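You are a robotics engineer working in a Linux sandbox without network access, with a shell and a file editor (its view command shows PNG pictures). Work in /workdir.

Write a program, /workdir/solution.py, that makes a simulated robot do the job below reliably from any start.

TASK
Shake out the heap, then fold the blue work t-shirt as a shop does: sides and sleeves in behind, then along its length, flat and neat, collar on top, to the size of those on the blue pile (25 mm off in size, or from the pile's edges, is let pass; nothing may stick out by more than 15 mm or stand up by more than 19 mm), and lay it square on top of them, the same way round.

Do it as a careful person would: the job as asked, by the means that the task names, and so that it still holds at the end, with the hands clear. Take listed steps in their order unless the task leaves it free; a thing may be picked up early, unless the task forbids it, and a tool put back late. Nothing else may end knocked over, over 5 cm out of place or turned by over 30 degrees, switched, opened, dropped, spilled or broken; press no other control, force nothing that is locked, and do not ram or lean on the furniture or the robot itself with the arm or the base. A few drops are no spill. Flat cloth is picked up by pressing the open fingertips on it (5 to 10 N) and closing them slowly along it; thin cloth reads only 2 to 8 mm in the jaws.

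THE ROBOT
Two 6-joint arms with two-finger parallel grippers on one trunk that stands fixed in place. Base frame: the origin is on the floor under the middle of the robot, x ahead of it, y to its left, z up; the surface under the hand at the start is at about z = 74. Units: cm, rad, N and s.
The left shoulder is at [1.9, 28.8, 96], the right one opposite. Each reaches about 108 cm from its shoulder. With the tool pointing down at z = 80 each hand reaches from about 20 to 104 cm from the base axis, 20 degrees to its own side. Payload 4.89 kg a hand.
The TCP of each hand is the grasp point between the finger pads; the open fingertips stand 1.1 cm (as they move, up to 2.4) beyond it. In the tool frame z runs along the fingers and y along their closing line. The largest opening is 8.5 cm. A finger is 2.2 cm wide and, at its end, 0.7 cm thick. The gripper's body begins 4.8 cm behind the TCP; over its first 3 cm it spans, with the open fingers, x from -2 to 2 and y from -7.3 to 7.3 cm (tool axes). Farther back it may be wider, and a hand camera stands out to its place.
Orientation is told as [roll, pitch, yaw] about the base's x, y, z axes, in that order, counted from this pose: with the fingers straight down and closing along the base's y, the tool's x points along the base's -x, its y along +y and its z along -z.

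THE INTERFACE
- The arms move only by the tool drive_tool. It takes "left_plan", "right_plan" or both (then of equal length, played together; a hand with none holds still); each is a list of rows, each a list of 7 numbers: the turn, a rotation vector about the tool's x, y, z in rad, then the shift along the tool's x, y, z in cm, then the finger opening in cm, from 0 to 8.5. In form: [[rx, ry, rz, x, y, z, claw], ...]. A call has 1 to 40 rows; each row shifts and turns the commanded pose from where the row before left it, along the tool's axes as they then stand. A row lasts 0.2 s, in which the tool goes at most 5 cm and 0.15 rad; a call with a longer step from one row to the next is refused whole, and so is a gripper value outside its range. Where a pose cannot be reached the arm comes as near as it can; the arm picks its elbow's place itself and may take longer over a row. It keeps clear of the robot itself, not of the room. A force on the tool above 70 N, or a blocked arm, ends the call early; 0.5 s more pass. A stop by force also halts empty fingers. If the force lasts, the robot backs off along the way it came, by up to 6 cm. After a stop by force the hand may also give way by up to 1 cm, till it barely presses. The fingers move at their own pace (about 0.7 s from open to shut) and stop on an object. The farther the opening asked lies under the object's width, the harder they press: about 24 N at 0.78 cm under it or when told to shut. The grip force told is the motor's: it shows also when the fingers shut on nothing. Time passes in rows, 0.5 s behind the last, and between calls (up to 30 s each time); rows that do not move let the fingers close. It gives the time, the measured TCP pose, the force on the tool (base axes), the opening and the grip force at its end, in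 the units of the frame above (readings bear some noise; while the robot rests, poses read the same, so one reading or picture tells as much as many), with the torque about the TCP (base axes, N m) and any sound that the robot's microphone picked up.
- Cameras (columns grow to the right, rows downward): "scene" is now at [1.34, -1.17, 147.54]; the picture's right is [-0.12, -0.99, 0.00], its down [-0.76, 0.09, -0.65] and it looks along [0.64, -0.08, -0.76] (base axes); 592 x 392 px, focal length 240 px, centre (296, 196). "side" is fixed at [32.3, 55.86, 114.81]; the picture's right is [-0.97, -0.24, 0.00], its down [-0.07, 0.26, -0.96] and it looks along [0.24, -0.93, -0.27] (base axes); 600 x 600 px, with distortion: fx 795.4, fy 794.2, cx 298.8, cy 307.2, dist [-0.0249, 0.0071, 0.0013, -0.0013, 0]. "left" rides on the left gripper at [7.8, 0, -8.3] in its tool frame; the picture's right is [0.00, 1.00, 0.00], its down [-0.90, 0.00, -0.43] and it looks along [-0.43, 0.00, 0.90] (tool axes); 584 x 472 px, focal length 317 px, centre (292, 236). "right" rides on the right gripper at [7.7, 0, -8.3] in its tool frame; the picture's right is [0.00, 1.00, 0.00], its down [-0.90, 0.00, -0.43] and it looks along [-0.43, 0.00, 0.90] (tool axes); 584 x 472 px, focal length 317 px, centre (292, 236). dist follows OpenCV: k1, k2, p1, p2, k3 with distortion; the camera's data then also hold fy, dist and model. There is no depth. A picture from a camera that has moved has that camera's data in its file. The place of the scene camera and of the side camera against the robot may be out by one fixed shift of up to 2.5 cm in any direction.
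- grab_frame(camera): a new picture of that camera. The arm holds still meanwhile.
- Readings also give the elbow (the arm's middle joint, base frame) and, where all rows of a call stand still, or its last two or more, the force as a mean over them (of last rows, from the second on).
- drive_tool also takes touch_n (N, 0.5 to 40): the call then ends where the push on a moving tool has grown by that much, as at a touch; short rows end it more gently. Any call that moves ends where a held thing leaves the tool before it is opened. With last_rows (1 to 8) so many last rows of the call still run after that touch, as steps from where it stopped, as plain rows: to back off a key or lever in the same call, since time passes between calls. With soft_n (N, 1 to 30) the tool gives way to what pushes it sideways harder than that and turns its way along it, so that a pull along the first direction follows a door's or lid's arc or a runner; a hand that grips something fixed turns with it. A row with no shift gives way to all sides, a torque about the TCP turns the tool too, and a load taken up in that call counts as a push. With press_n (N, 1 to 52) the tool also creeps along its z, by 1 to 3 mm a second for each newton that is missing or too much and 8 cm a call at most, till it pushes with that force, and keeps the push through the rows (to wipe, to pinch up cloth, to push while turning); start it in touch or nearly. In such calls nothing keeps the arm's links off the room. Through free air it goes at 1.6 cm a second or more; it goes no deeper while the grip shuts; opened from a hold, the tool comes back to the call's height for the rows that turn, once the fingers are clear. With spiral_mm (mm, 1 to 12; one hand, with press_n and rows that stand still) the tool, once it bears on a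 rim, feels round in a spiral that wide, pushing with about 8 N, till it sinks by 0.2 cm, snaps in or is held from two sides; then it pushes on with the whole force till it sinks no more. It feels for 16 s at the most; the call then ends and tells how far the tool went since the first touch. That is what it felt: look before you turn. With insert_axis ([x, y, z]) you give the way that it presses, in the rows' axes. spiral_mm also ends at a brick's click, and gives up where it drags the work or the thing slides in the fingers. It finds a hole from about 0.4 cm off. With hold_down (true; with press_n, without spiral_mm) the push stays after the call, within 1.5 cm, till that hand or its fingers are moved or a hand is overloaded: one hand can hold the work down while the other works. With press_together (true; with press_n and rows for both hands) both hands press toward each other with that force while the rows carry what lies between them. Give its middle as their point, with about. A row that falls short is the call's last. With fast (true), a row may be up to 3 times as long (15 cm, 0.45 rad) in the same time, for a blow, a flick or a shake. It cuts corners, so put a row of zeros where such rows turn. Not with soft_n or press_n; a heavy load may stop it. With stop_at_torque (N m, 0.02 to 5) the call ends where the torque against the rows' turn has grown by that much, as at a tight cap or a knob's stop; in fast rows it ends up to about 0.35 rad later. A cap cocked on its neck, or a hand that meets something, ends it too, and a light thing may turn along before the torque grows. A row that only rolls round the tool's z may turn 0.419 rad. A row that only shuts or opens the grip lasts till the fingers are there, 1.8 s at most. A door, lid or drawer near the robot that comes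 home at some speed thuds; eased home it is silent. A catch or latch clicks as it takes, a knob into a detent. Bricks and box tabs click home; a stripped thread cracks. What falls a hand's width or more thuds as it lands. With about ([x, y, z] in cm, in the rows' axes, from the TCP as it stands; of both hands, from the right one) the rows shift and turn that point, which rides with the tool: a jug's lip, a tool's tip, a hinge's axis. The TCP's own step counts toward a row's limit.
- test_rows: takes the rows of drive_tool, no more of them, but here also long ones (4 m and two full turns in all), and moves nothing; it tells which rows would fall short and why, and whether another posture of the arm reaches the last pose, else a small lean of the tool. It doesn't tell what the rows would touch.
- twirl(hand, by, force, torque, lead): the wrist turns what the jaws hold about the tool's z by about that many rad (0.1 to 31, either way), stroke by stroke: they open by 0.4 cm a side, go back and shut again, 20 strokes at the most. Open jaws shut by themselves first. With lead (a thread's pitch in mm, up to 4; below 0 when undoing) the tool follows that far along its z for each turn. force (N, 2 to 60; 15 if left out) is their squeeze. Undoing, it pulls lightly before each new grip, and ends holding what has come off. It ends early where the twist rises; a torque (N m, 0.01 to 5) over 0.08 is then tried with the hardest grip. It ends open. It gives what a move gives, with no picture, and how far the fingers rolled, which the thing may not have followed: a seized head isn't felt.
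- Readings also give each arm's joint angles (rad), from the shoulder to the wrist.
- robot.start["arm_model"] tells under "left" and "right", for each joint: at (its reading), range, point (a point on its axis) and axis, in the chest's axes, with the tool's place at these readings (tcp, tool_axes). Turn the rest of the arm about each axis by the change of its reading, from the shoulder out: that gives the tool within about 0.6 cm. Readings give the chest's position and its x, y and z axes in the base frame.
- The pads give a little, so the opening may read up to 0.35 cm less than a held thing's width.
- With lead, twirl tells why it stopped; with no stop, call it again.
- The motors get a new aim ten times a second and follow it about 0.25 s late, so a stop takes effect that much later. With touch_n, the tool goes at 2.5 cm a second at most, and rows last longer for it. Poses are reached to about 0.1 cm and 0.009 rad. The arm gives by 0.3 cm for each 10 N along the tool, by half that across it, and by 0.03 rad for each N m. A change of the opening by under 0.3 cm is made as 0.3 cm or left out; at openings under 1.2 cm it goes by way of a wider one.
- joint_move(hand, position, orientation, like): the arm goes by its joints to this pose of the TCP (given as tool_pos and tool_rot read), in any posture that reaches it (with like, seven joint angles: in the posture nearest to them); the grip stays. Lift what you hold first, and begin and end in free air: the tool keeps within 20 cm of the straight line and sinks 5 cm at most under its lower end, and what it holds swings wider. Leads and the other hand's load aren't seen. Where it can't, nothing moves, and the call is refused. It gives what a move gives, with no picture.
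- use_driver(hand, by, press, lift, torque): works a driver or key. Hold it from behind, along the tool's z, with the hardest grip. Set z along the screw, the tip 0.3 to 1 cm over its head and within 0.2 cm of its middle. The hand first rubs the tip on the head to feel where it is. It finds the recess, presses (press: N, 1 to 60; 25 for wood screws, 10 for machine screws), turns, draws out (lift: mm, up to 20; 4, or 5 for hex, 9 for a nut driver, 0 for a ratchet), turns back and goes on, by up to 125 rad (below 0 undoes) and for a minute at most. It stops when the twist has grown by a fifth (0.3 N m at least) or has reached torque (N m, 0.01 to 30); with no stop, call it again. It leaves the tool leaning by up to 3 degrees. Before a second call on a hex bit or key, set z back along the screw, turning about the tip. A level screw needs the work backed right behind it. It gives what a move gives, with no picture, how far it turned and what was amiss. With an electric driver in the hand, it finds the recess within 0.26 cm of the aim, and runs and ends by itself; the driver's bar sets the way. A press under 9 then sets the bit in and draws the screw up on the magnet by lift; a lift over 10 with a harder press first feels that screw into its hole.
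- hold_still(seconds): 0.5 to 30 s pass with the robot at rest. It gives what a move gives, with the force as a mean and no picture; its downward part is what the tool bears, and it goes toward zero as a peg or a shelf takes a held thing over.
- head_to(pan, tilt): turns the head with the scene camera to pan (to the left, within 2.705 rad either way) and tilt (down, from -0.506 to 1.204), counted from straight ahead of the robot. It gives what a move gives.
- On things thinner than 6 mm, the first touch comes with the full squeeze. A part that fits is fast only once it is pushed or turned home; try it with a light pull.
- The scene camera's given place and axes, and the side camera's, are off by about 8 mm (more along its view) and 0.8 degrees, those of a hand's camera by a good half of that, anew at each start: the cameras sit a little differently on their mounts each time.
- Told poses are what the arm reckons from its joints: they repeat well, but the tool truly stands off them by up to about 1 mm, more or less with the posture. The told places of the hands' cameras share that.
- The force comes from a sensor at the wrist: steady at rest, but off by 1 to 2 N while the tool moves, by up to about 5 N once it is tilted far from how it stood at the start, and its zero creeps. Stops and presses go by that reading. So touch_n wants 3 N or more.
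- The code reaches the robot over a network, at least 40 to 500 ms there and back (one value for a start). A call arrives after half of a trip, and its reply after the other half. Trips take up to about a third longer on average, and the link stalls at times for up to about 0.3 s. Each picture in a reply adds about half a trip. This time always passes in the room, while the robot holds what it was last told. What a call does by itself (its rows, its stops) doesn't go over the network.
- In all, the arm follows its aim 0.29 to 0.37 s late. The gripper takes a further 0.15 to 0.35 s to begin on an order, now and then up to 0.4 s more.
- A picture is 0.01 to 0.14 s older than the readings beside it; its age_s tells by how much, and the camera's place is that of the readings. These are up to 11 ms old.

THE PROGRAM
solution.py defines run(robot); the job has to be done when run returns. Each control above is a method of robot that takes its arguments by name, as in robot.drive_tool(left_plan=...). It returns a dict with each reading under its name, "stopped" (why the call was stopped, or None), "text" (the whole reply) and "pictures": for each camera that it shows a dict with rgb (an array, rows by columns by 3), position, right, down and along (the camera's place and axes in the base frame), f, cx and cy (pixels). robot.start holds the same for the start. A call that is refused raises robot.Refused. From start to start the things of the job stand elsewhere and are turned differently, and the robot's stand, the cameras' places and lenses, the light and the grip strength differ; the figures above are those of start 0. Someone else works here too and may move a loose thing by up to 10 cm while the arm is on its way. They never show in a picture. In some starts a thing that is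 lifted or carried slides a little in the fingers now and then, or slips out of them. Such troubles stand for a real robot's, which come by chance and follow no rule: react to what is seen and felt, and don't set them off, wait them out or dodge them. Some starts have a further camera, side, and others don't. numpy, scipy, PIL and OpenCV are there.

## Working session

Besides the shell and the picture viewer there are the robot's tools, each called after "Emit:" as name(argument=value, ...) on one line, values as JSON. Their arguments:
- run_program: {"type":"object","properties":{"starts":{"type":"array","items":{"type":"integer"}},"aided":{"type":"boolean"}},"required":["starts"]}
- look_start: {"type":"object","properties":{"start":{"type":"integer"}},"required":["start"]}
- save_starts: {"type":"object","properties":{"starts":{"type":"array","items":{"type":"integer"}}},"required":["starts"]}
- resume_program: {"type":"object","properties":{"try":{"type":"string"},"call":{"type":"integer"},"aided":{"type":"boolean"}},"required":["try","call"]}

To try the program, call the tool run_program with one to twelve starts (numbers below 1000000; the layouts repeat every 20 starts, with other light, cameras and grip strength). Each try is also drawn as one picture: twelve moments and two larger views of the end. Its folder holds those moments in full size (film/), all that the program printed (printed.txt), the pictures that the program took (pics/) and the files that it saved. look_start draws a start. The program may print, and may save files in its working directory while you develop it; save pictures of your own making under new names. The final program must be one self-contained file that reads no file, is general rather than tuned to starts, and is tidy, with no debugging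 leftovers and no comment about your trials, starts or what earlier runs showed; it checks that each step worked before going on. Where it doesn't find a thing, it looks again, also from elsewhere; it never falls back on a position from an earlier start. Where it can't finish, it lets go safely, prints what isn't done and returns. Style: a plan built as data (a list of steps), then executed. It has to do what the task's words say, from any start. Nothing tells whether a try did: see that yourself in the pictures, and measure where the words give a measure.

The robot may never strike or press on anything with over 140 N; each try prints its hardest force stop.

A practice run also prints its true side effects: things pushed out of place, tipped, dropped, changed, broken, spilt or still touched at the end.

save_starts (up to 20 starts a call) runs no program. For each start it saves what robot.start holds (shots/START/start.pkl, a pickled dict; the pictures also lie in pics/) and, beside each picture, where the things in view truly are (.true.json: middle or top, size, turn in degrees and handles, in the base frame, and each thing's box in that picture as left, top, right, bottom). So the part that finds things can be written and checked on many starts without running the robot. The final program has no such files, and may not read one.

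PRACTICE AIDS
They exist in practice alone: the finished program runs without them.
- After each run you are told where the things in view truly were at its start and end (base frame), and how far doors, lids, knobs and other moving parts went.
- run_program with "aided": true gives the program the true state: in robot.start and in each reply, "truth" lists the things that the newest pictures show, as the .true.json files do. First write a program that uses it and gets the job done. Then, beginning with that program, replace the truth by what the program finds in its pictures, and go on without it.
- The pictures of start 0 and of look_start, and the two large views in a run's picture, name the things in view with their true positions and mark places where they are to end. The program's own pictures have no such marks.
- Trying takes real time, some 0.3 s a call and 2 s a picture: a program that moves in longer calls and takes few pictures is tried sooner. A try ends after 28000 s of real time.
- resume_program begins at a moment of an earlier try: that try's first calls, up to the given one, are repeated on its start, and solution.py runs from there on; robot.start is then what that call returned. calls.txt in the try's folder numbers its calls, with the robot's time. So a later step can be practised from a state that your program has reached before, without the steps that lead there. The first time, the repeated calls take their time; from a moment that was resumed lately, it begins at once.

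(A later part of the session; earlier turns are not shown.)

View /workdir/tmp/a.png

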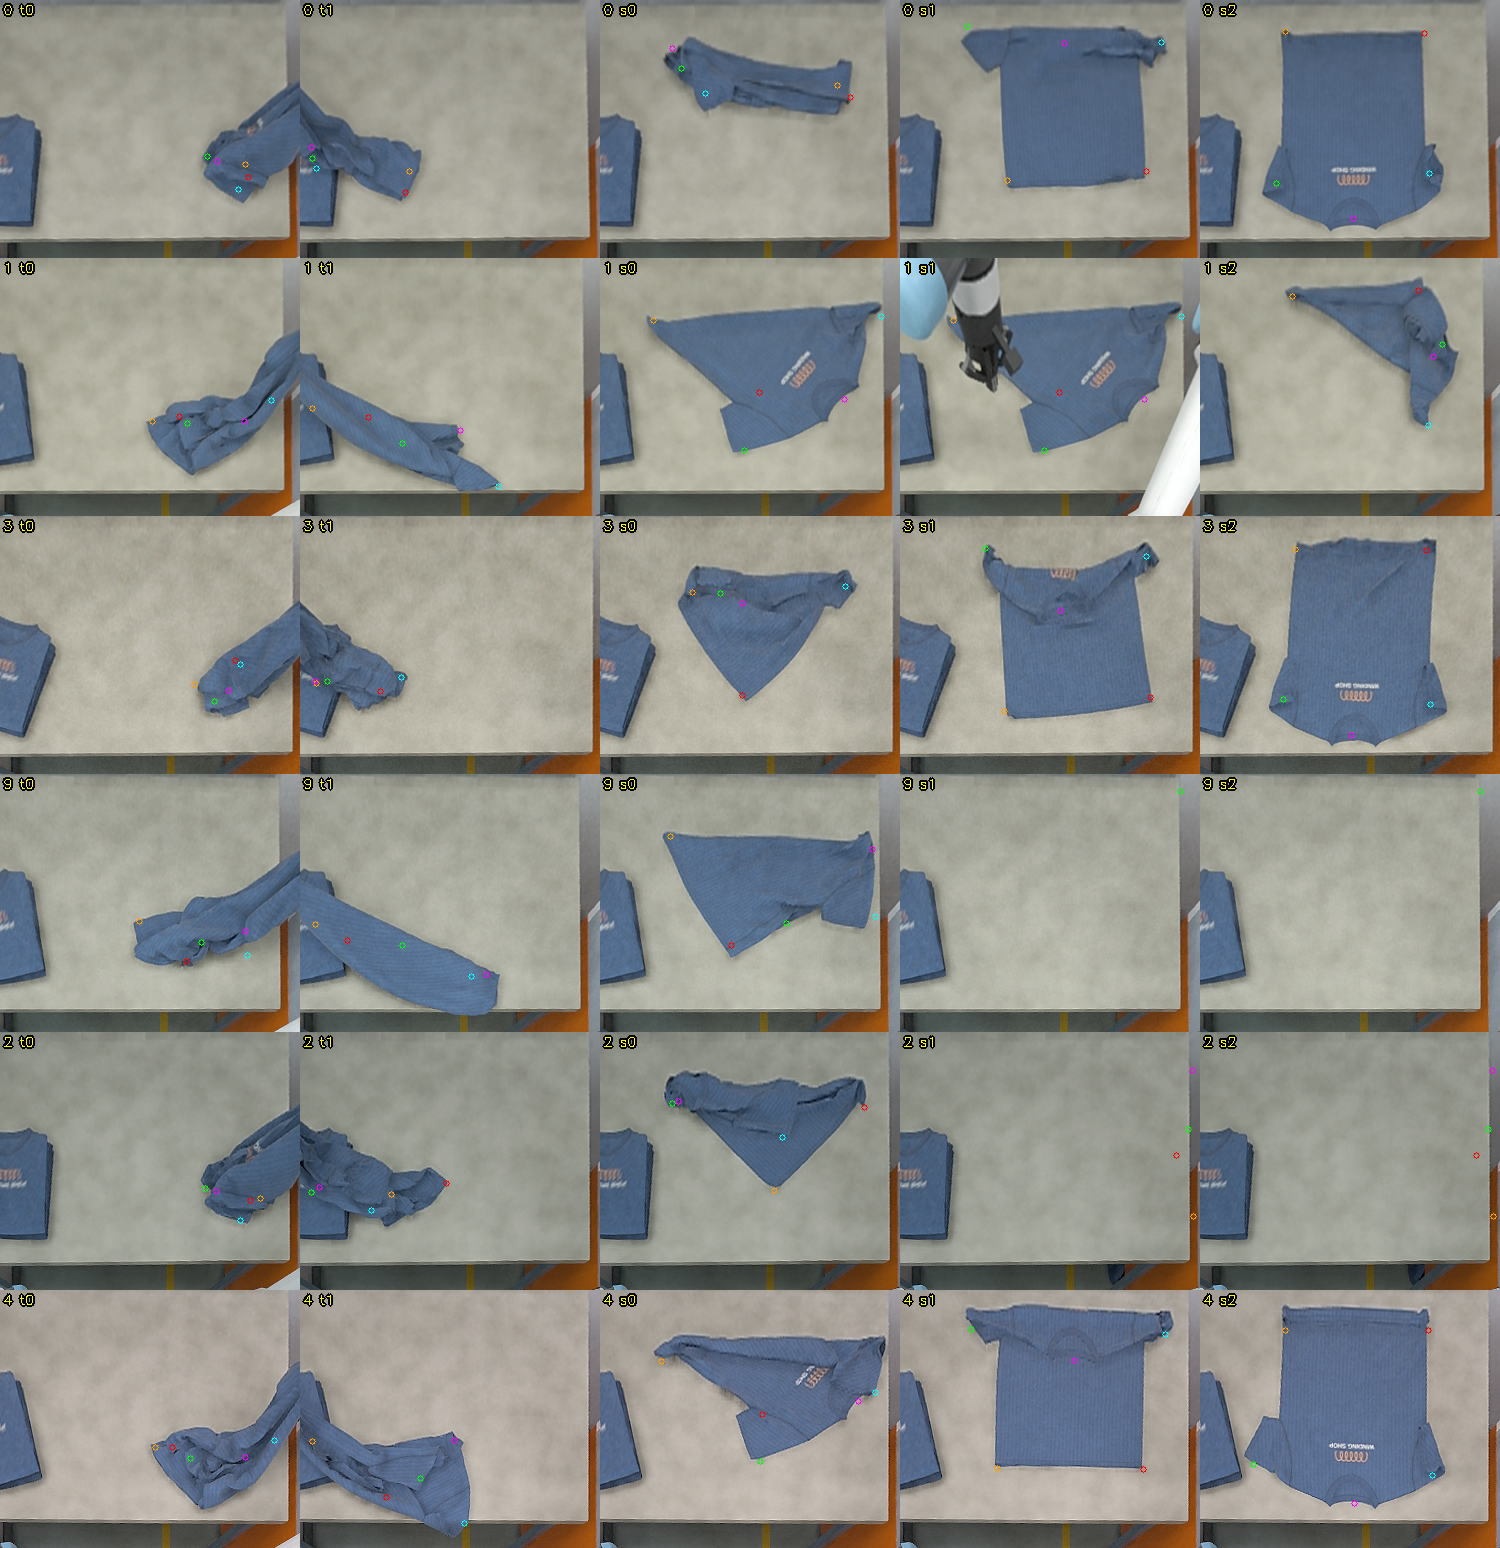

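View /workdir/tmp/b.png

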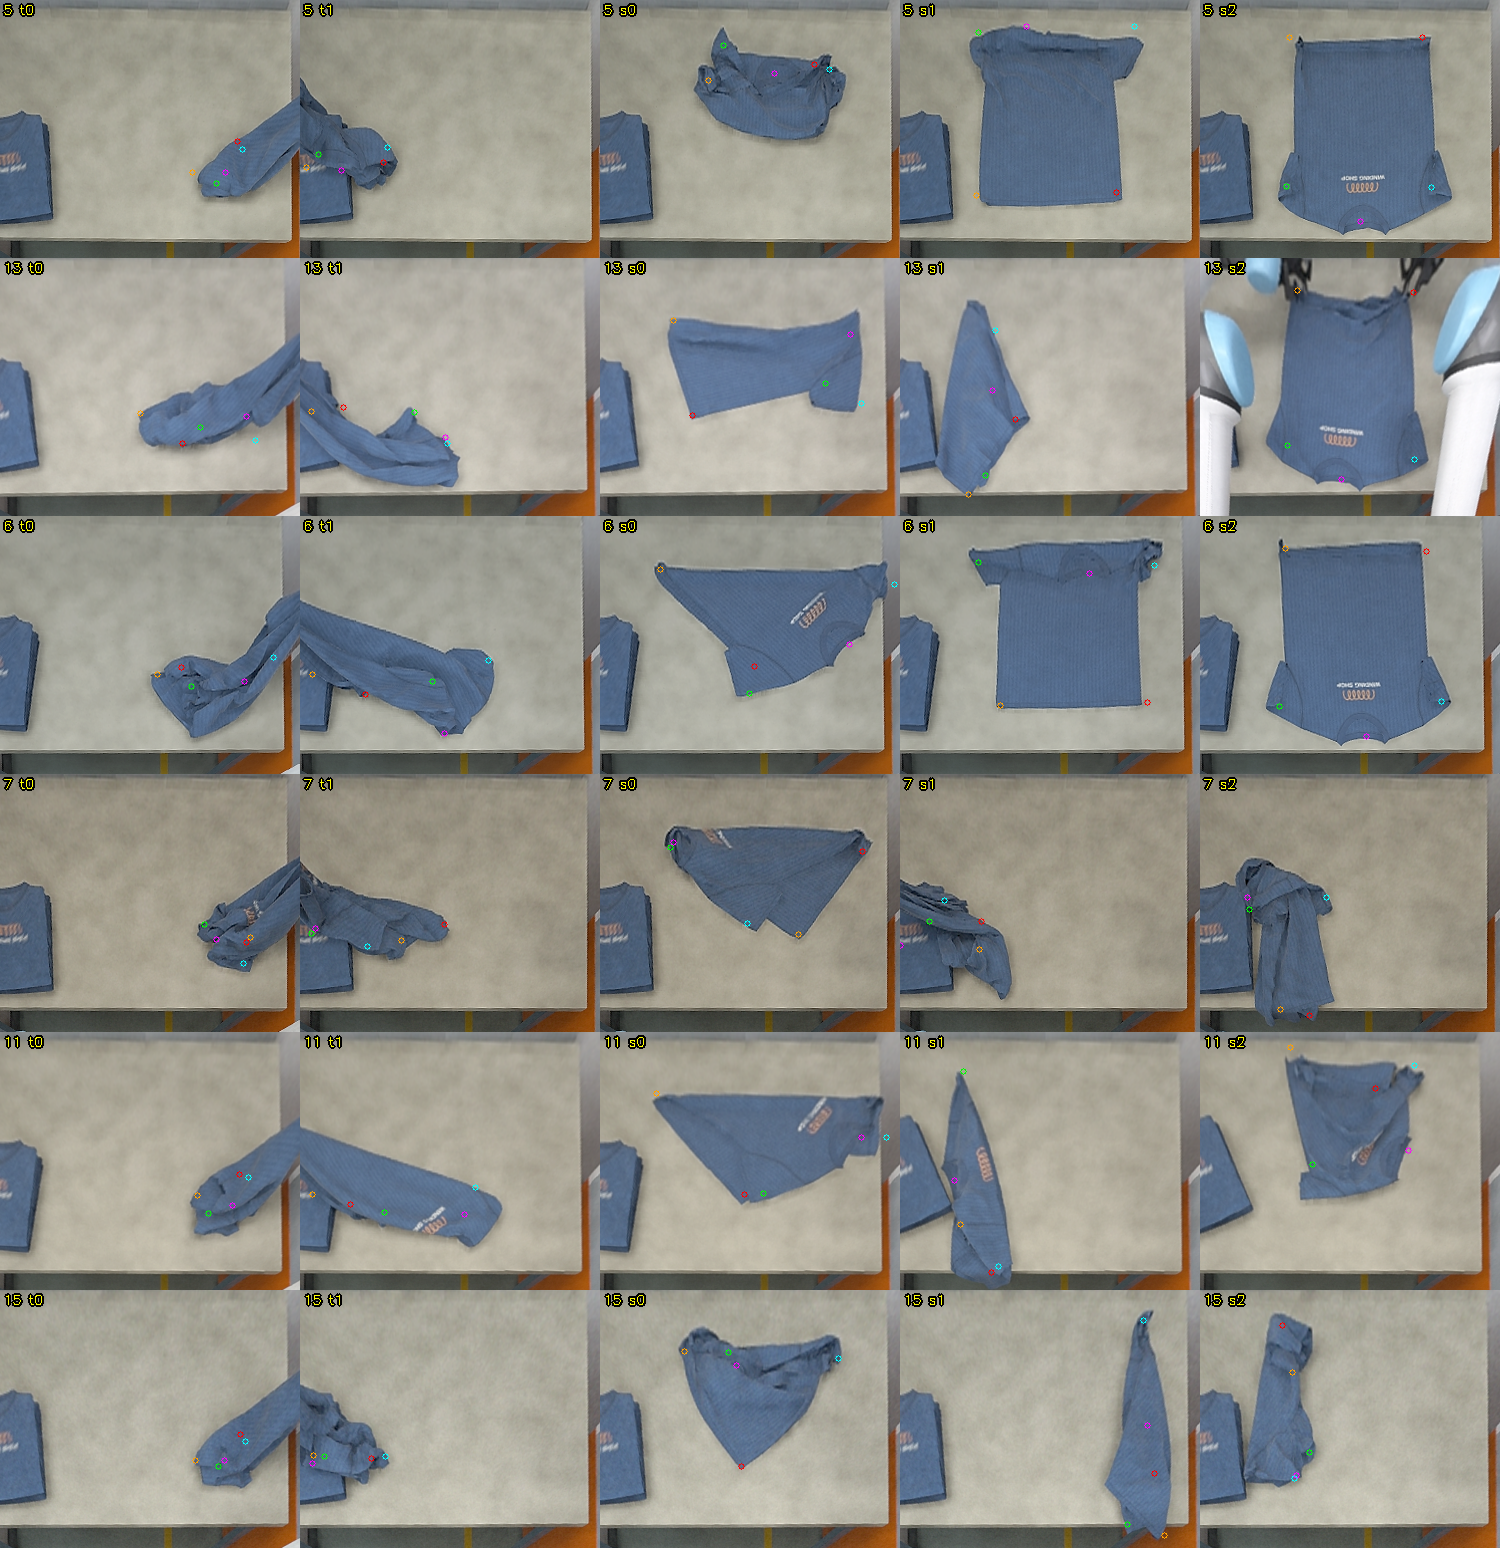

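```bash
cd /workdir; ls; ls dev tmp runs; wc -l dev/*.py; cat dev/lib1.py
```

```text
dev
pics
runs
shots
solution.py
start0
tmp
dev:
expA.py
kin.py
kmock.py
lib0.py
lib1.py
mont.py
see0.py
show.py

runs:
002_start0
003_start0
003_start1
003_start11
003_start13
003_start15
003_start2
003_start3
003_start4
003_start5
003_start6
003_start7
003_start9
004_start0
004_start1
004_start11
004_start13
004_start15
004_start2
004_start3
004_start4
004_start5
004_start6
004_start7
004_start9

tmp:
a.png
b.png
geo.py
m
m0.png
m1.png
t1.py
t2.py
top.png
   62 dev/expA.py
   36 dev/kin.py
   45 dev/kmock.py
   54 dev/lib0.py
   85 dev/lib1.py
   17 dev/mont.py
   21 dev/see0.py
   20 dev/show.py
  340 total
import time, pickle
import numpy as np, cv2
from scipy import ndimage as ndi
from scipy.spatial.transform import Rotation as Rot
R0=np.diag([-1.,1,-1]); H=('left','right'); SG={'left':1,'right':-1}; OTHER={'left':'right','right':'left'}
TZ=74.0
LOG=open('log.txt','w')
def log(*a): print(*a,file=LOG,flush=True)
def rot(roll=0,pitch=0,yaw=0): return Rot.from_euler('xyz',[roll,pitch,yaw]).as_matrix()@R0
def unit(v): v=np.array(v,float); return v/np.linalg.norm(v)
def tool(yaw=0,lean=(0,0)):
    return Rot.from_rotvec([lean[1],-lean[0],0]).as_matrix()@rot(0,0,yaw)
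def need_lean(h,p):
    d=np.array([p[0]-6,p[1]-42*SG[h]]); r=np.linalg.norm(d); u=d/r; rr=np.sqrt(max(r*r-13.3**2,1))
    for t in np.arange(0,1.45,.02):
        if np.hypot(rr-24.2*np.sin(t)-10*np.cos(t),p[2]-96+24.2*np.cos(t)-10*np.sin(t))<78.5: break
    else: t=1.2
    l=u*t
    out=p[1]*SG[h]-(38 if h=='right' else 46)
    if out>0: l[1]=SG[h]*max(l[1]*SG[h],min(out/22,.8))
    return l
def pose(h,p,yaw=0,claw=None,lean=None):
    return (np.array(p,float),tool(yaw,need_lean(h,p) if lean is None else lean),claw)
def near_yaw(h,a):
    c=-.3*SG[h]; return (a-c+np.pi/2)%np.pi-np.pi/2+c
class Bot:
    def __init__(s,robot):
        s.r=robot; s.last=robot.start; s.claw={h:(8.5 if robot.start[h+'_grip_width']>8 else (0 if robot.start[h+'_grip_width']<1.2 else robot.start[h+'_grip_width'])) for h in H}; s.n=0; s.truth=None
    def pos(s,h): return np.array(s.last[h+'_tool_pos'],float)
    def R(s,h): return rot(*s.last[h+'_tool_rot'])
    def call(s,name,**k):
        t=time.time(); t0=s.last['t']; o=getattr(s.r,name)(**k); s.n+=1
        if 'left_tool_pos' in o: s.last=o
        L=s.last
        extra=[l for l in o.get('text','').split('\n') if 'reach' in l or 'short' in l or 'sound' in l or 'left the' in l]
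        log(f"#{s.n} {name[:5]} t={L['t']} dt={L['t']-t0:.1f} rows={max([len(v) for a,v in k.items() if a.endswith('plan')]+[0])} real={time.time()-t:.0f}", *[f"| {h[0]} {np.round(L[h+'_tool_pos'],1).tolist()} w={L[h+'_grip_width']} F={L[h+'_wrist_force']}" for h in H],o.get('stopped') or '',*extra)
        return o
    def rows(s,h,poses):
        p,R=s.pos(h),s.R(h); out=[]
        for q,Q,c in poses:
            out.append([*Rot.from_matrix(R.T@Q).as_rotvec(),*(R.T@(q-p)),c]); p,R=q,Q
        if poses: s.claw[h]=poses[-1][2]
        return [[float(v) for v in r] for r in out]
    def path(s,ways,step=4.5,turn=0.14,**k):
        hs=[h for h in H if any(h in w for w in ways)]
        cur={h:(s.pos(h),s.R(h),s.claw[h]) for h in hs}; seq={h:[] for h in hs}
        for w in ways:
            tg={}
            for h in hs:
                v=list(w.get(h,()))+[None]*3
                tg[h]=(cur[h][0] if v[0] is None else np.array(v[0],float),cur[h][1] if v[1] is None else v[1],cur[h][2] if v[2] is None else v[2])
            n=max([w.get('n',1)]+[int(np.ceil(max(np.linalg.norm(tg[h][0]-cur[h][0])/w.get('step',step),Rot.from_matrix(cur[h][1].T@tg[h][1]).magnitude()/turn)-1e-6)) for h in hs])
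            for h in hs:
                rv=Rot.from_matrix(cur[h][1].T@tg[h][1]).as_rotvec()
                for i in range(1,n+1):
                    f=i/n; seq[h].append((cur[h][0]+f*(tg[h][0]-cur[h][0]),cur[h][1]@Rot.from_rotvec(rv*f).as_matrix(),cur[h][2]+(f if w.get('slow') else 1)*(tg[h][2]-cur[h][2])))
            cur=tg
        N=len(seq[hs[0]]); o=None
        for i in range(0,N,40):
            o=s.call('drive_tool',**{h+'_plan':s.rows(h,seq[h][i:i+40]) for h in hs},**k)
            if o['stopped']: break
        return o
    def fast(s,ways,step=12,**k): return s.path(ways,step=step,turn=.36,fast=True,**k)
    def pic(s,cam,name=None):
        o=s.call('grab_frame',camera=cam); p=o['pictures'][cam]
        if name: pickle.dump({'pic':p,'truth':o.get('truth'),'state':{k:v for k,v in s.last.items() if k not in('pictures','text')}},open(name+'.pkl','wb'))
        for t in (o.get('truth') or []):
            if t.get('name','').startswith('blue'): s.truth=t; log('   TRUTH',name,{k:t[k] for k in t if k not in('name','corners','centre')})
        return p
S=4.0; XR=(20,112); YR=(-62,78)
GX,GY=np.meshgrid(np.arange(XR[1],XR[0],-1/S),np.arange(YR[1],YR[0],-1/S),indexing='ij')
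def proj(p,P):
    P=P-p['position']; d=np.maximum(P@p['along'],1e-3)
    return p['cx']+p['f']*(P@p['right'])/d, p['cy']+p['f']*(P@p['down'])/d
def topview(p,z=TZ):
    u,v=proj(p,np.stack([GX,GY,np.full_like(GX,z)],-1))
    return cv2.remap(np.ascontiguousarray(p['rgb']),u.astype('f'),v.astype('f'),cv2.INTER_LINEAR)
def blue(im):
    f=cv2.GaussianBlur(im.astype('f'),(0,0),.8); r,g,b=f[...,0],f[...,1],f[...,2]
    return ((b-r)/(b+r+12)>.17)&(g<140)
def shirt(p,z=TZ+.5,ymax=23):
    m=blue(topview(p,z))&(GX>31)&(GX<107)&(GY>-54)&(GY<ymax)
    m=ndi.binary_opening(m,iterations=2); l,n=ndi.label(m)
    if not n: return m
    return ndi.binary_fill_holes(l==1+np.argmax(np.bincount(l.ravel())[1:]))
```

```bash
cd /workdir; cat dev/expA.py; cat dev/show.py; cat dev/mont.py; cat dev/kin.py; cat dev/kmock.py; cat tmp/t2.py
```

```text
def park(h): return pose(h,[52,44*SG[h],108],0,4.5)
def tipz(w,lean=0): return TZ+(2.5-.75*(w/7)**2)*np.cos(lean)+1.1*np.sin(lean)
def pinch(b,tg,pre=()):
    """tg: hand->(xy,yaw,opening)"""
    up={};dn={}
    for h,(c,yaw,w) in tg.items():
        l=need_lean(h,[*c,77]); ax=np.array([np.cos(yaw),np.sin(yaw)])
        if np.linalg.norm(l)>.01:
            if abs(ax@unit(l))<.7:
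                yaw=near_yaw(h,np.arctan2(l[1],l[0])); ax=np.array([np.cos(yaw),np.sin(yaw)])
            l=ax*(l@l)/(ax@l)
        t=np.linalg.norm(l); p=np.r_[np.array(c)-(unit(l)*2.4*np.sin(t) if t>.01 else 0),tipz(w,t)+.35]
        R=tool(yaw,l); up[h]=(p+[0,0,11],R,w); dn[h]=(p,R,w)
    b.fast([*pre,up,{h:(v[0]+[0,0,2],) for h,v in dn.items()},{**dn,'n':2}])
    b.path([{**{h:() for h in tg},'n':1},{**{h:(None,None,0) for h in tg},'n':5,'slow':True}],press_n=7)
    return {h:v[1] for h,v in tg.items()}
def trail(b,h,name):
    sg=SG[h]; o=OTHER[h]; y0=18 if h=='right' else -23; y1=-44 if h=='right' else 38
    p=b.pos(h); R=b.R(h); Rh=pose(h,[44,y0,158])[1]
    b.fast([{h:(p+[0,0,8],),o:(b.pos(o)+[0,0,8],None,4.5)},{h:pose(h,[48,(p[1]+y0)/2,122]),o:park(o)},{h:([44,y0,158],Rh)},
        {h:([44,y0,144],)},{h:([44,y0,158],)},{h:(),'n':2},{h:pose(h,[52,(y0+y1)/2,132]),'step':9},{h:pose(h,[58,y1,102]),'step':7}])
    pic=b.pic('scene',name); m=shirt(pic); P=np.stack([GX[m],GY[m]],1); g=b.pos(h)[:2]
    d=-P[:,1]*sg; tip=P[d.argmax()]; c=P[np.linalg.norm(P-tip,axis=1)<4.5].mean(0); u=unit(tip-P[np.linalg.norm(P-tip,axis=1)<8].mean(0))
    log('tip',tip,c,u)
    pinch(b,{o:(c,near_yaw(o,np.arctan2(u[1],u[0])),6.5)})
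    b.pic(o,name+'g')
def spread(b,d,name,hang,xend,cy=-12,ang=0,edge=True):
    def two(x,z,d,y=cy,a=0,claw=None,**k):
        return {**{h:pose(h,[x-SG[h]*d/2*np.sin(a),y+SG[h]*d/2*np.cos(a),z],a,claw) for h in H},**k}
    top=TZ+hang+6
    b.fast([{h:(b.pos(h)+[0,0,10],) for h in H},two(46,top,d-5,2)])
    o=b.path([{h:(b.pos(h)+[0,SG[h]*10,0],) for h in H}],touch_n=4,step=1)
    d=np.linalg.norm(b.pos('left')-b.pos('right'))-1.5; log('taut',d)
    b.pic('scene',name+'h0')
    b.fast([two(46,top,d,2),two(46,top-14,d,2),two(46,top,d,2),two(46,top-14,d,2),two(46,top,d,2),two(27,top,d,cy,step=8),{'n':2}])
    b.pic('scene',name+'h1')
    b.fast([two(27,top-20,d),two(45,96,d,step=8),two(xend-15,84,d,cy,ang*.7,step=8),two(xend,78,d,cy,ang,step=5),{**{h:(None,None,4.5) for h in H},'n':2},
            two(xend,90,d,cy,ang,4.5),{h:park(h) for h in H}])
    return b.pic('scene',name)
def corner(m,p,r=4):
    P=np.stack([GX[m],GY[m]],1); q=P[np.linalg.norm(P-np.array(p[:2]),axis=1)<r]
    c=q.mean(0) if len(q) else np.array(p[:2]); c[0]=max(c[0],34); return c
def pair(b,pic,i,j):
    m=shirt(pic,ymax=30); c=sorted([corner(m,b.truth['own_corners'][k]) for k in (i,j)],key=lambda c:-c[1])
    e=c[0]-c[1]; a=np.arctan2(-e[0],e[1])
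    pinch(b,{h:(c[k],near_yaw(h,a),4.5) for k,h in enumerate(H)})
    for h in H: b.pic(h,f'g{i}{h}')
def run(robot):
    b=Bot(robot)
    t=[x for x in robot.start['truth'] if x['name'].startswith('blue')][0]
    b.call('head_to',pan=-0.05,tilt=0.8)
    x,y,_=t['centre']; z=t['top_z']
    b.fast([dict(left=park('left'),right=([x,y,z+6],rot(),4)),dict(right=([x,y,z-2.5],),n=2),dict(right=([x,y,z-2.7],None,0),n=5)])
    trail(b,'right','t0')
    trail(b,'left','t1')
    pic=spread(b,min(72,np.linalg.norm(b.pos('left')-b.pos('right'))),'s0',52,88,cy=-13)
    pair(b,pic,2,3)
    pic=spread(b,60,'s1',64,96,cy=-12)
    pair(b,pic,0,1)
    pic=spread(b,38,'s2',72,98,cy=-10,ang=0)
    b.fast([dict(right=pose('right',[55,-12,130],0,8.5,(-.2,0)))])
    b.pic('right','flat')
import sys,os; sys.path.insert(0,'/workdir/dev')
from mont import *
def proj(p,P):
    P=P-p['position']; d=np.maximum(P@p['along'],1e-3)
    return p['cx']+p['f']*(P@p['right'])/d, p['cy']+p['f']*(P@p['down'])/d
def top(f,s=3,x=(24,110),y=(-58,42),z=74.3,marks=True):
    if not os.path.exists(f): return np.zeros((int((x[1]-x[0])*s),int((y[1]-y[0])*s),3),'u1')
    d=pickle.load(open(f,'rb')); p=d['pic']
    X,Y=np.meshgrid(np.arange(x[1],x[0],-1/s),np.arange(y[1],y[0],-1/s),indexing='ij')
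    u,v=proj(p,np.stack([X,Y,np.full_like(X,z)],-1))
    im=cv2.remap(np.ascontiguousarray(p['rgb'][:,:,::-1]),u.astype('f'),v.astype('f'),cv2.INTER_CUBIC)
    im=(255*(im/255.)**.8).astype('u1')
    for t in (d.get('truth') or []) if marks else []:
        if t['name'].startswith('blue'):
            for c,col in zip(t['own_corners']+[t['neck']],[(0,0,255),(0,160,255),(0,255,0),(255,255,0),(255,0,255)]):
                cv2.circle(im,(int((y[1]-c[1])*s),int((x[1]-c[0])*s)),3,col,1)
    return im
def tops(run,starts,names,out,cols=None,**k):
    fs=[(s,n) for s in starts for n in names]
    mont([top(f'runs/{run}_start{s}/{n}.pkl',**k) for s,n in fs],cols or len(names),out,lab=[f'{s} {n}' for s,n in fs])
import sys,pickle,cv2,numpy as np,glob,os
def load(f):
    if f.endswith('.pkl'): return np.ascontiguousarray(pickle.load(open(f,'rb'))['pic']['rgb'][:,:,::-1])
    return cv2.imread(f)
def mont(fs,cols,out,crop=None,sc=1,lab=None):
    ims=[]
    for i,f in enumerate(fs):
        im=load(f) if isinstance(f,str) and os.path.exists(f) else (f if not isinstance(f,str) else None)
        if im is None: continue
        if crop: im=im[crop[1]:crop[3],crop[0]:crop[2]]
        im=cv2.resize(im,None,fx=sc,fy=sc,interpolation=cv2.INTER_CUBIC if sc>1 else cv2.INTER_AREA)
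        t=lab[i] if lab else (f.replace('runs/','').replace('_start','/').rsplit('.',1)[0] if isinstance(f,str) else '')
        cv2.putText(im,t,(3,14),0,.45,(0,0,0),3);cv2.putText(im,t,(3,14),0,.45,(0,255,255),1); ims.append(im)
    h=max(i.shape[0] for i in ims); w=max(i.shape[1] for i in ims)
    ims=[cv2.copyMakeBorder(i,0,h-i.shape[0],0,w-i.shape[1],0) for i in ims]
    while len(ims)%cols: ims.append(np.zeros_like(ims[0]))
    cv2.imwrite(out,np.vstack([np.hstack(ims[i:i+cols]) for i in range(0,len(ims),cols)]))
import numpy as np,pickle
from scipy.spatial.transform import Rotation as Rot
R0=np.diag([-1.,1,-1])
def rot(roll=0,pitch=0,yaw=0): return Rot.from_euler('xyz',[roll,pitch,yaw]).as_matrix()@R0
def rodr(a,t):
    K=np.array([[0,-a[2],a[1]],[a[2],0,-a[0]],[-a[1],a[0],0]]); return np.eye(3)+np.sin(t)*K+(1-np.cos(t))*K@K
class Arm:
    def __init__(s,m,chest=(0,0,96)):
        I=[0,1,3,4,5,6]
        s.q0=np.array(m['at'])[I]; s.rng=np.array(m['range'])[I]; s.pt=np.array(m['point'])[I]+chest; s.ax=np.array(m['axis'])[I]; s.ax/=np.linalg.norm(s.ax,axis=1)[:,None]
        s.tcp=np.array(m['tcp'])+chest; s.R=Rot.from_matrix(np.array(m['tool_axes']).T).as_matrix()
    def fk(s,q):
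        R=np.eye(3); t=np.zeros(3); P=[];A=[]
        for i in range(6):
            p=R@s.pt[i]+t; a=R@s.ax[i]; P.append(p);A.append(a)
            M=rodr(a,q[i]-s.q0[i]); R=M@R; t=M@(t-p)+p
        return R@s.tcp+t,R@s.R,np.array(P),np.array(A)
    def ik(s,p,R,q,it=60):
        q=np.array(q,float)
        for _ in range(it):
            x,Q,P,A=s.fk(q); e=np.r_[p-x,30*Rot.from_matrix(R@Q.T).as_rotvec()]
            if np.abs(e).max()<.02: break
            J=np.vstack([np.cross(A,x-P).T,30*A.T])
            d=J.T@np.linalg.solve(J@J.T+4*np.eye(6),e); d*=min(1,.3/np.abs(d).max())
            q=np.clip(q+d,s.rng[:,0],s.rng[:,1])
        return q,np.linalg.norm(e)
    def follow(s,poses,q=None):
        q=s.q0 if q is None else q; x,Q,_,_=s.fk(q); out=[]
        for p,R in poses:
            p=np.array(p,float); rv=Rot.from_matrix(Q.T@R).as_rotvec(); n=int(max(np.linalg.norm(p-x)/4,np.linalg.norm(rv)/.12))+1; w=0; m5=9
            for i in range(1,n+1):
                q,e=s.ik(x+(p-x)*i/n,Q@Rot.from_rotvec(rv*i/n).as_matrix(),q); w=max(w,e); m5=min(m5,abs(np.sin(q[4])))
            x,Q=p,R; out.append((q,w,m5))
        return out
am=pickle.load(open('/workdir/shots/0/start.pkl','rb'))['arm_model']
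ARM={h:Arm(am[h]) for h in am}
import sys,os; sys.path.insert(0,'/workdir/dev')
from kin import *
import kin,pickle
def segd(a,b,c,d):
    t=np.linspace(0,1,9)[:,None]; return np.linalg.norm((a+t*(b-a))[:,None]-(c+t*(d-c))[None],axis=2).min()
def caps(h,q):
    x,Q,P,A=ARM[h].fk(q); o=A[1]*(1 if h=='left' else -1)
    return [(P[1],P[2]-o*13.2,6),(P[2],P[3],5),(P[3]+o*3,P[4],4.5),(P[4],P[5],4.5),(P[5],x-Q[:,2]*9,4.5),(x-Q[:,2]*8,x,3),(x+Q@[7.8,0,-8.3],x+Q@[7.8,0,-8.3],2.5)],P
class KMock:
    class Refused(Exception): pass
    def __init__(s,n,pics):
        s.start=pickle.load(open(f'/workdir/shots/{n}/start.pkl','rb')); s.t=0; s.pics=pics; s.n=0
        s.start['truth']=__import__('json').load(open(f'/workdir/shots/{n}/pics/000_scene.true.json'))['things']
        s.q={h:np.array(s.start[h+'_joint angles'])[[0,1,3,4,5,6]] for h in ARM}; s.w={h:8.5 for h in ARM}
    def rep(s,**k):
        s.n+=1; o=dict(t=round(s.t,1),stopped=None,text='',pictures={})
        for h in ARM:
            x,Q,_,_=ARM[h].fk(s.q[h]); o[h+'_tool_pos']=x.round(2).tolist(); o[h+'_tool_rot']=Rot.from_matrix(Q@R0.T).as_euler('xyz').tolist(); o[h+'_grip_width']=max(s.w[h],.35); o[h+'_wrist_force']=[0,0,0]
        return {**o,**k}
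    def head_to(s,**k): s.t+=1.2; return s.rep()
    def hold_still(s,seconds): s.t+=seconds; return s.rep()
    def grab_frame(s,camera):
        d=s.pics(camera,s); return s.rep(pictures={camera:d['pic']},truth=d['truth'])
    def drive_tool(s,fast=False,**k):
        pl={h:k[h+'_plan'] for h in ARM if h+'_plan' in k}; cur={h:ARM[h].fk(s.q[h])[:2] for h in pl}; N=len(list(pl.values())[0]); assert N<=40; msgs={}
        for i in range(N):
            for h in pl:
                r=np.array(pl[h][i]); assert np.linalg.norm(r[:3])<=.15*(3 if fast else 1)+1e-6 and np.linalg.norm(r[3:6])<=5*(3 if fast else 1)+1e-6 and 0<=r[6]<=8.5,r
                x,Q=cur[h]; cur[h]=(x+Q@r[3:6],Q@Rot.from_rotvec(r[:3]).as_matrix()); s.w[h]=r[6]
                q,e=ARM[h].ik(*cur[h],s.q[h]); dq=np.abs(q-s.q[h]).max(); s.q[h]=q
                if e>.4: msgs[h+' short']=(i,round(e,1),cur[h][0].round())
                if dq>.7: msgs[h+' jointstep']=(i,round(dq,2))
                if abs(np.sin(q[4]))<.2: msgs[h+' singular']=(i,)
            C={h:caps(h,s.q[h]) for h in ARM}
            if C['right'][1][3][1]<-52.5: msgs['right wall']=(i,C['right'][1][3].round())
            if C['left'][1][3][1]>61: msgs['left wall']=(i,C['left'][1][3].round())
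            for h in ARM:
                for a,b_,r in C[h][0]:
                    for p in (a,b_):
                        if p[0]+r>83 and p[2]+r>131: msgs[h+' shelf']=(i,p.round())
            g=min((segd(a,b_,c,d)-r-r2,ia,ib) for ia,(a,b_,r) in enumerate(C['left'][0]) for ib,(c,d,r2) in enumerate(C['right'][0]))
            if g[0]<2: msgs['arms']=(i,np.round(g,1))
        s.t+=N*.2+.7
        if msgs: print('call',s.n+1,msgs)
        return s.rep()
import sys,os; sys.path.insert(0,'/workdir/dev'); sys.path.insert(0,'/workdir')
from kmock import *
os.makedirs('/workdir/tmp/m',exist_ok=True); os.chdir('/workdir/tmp/m')
import solution
def pics(cam,s):
    d=pickle.load(open('/workdir/runs/003_start4/laid0.pkl','rb'))
    for t in d['truth']:
        if t['name'].startswith('blue'): t['own_corners']=[[45,10,74],[45,-32,74],[85,20,74],[50,-25,74]]
    return d
solution.run(KMock(0,pics))
```

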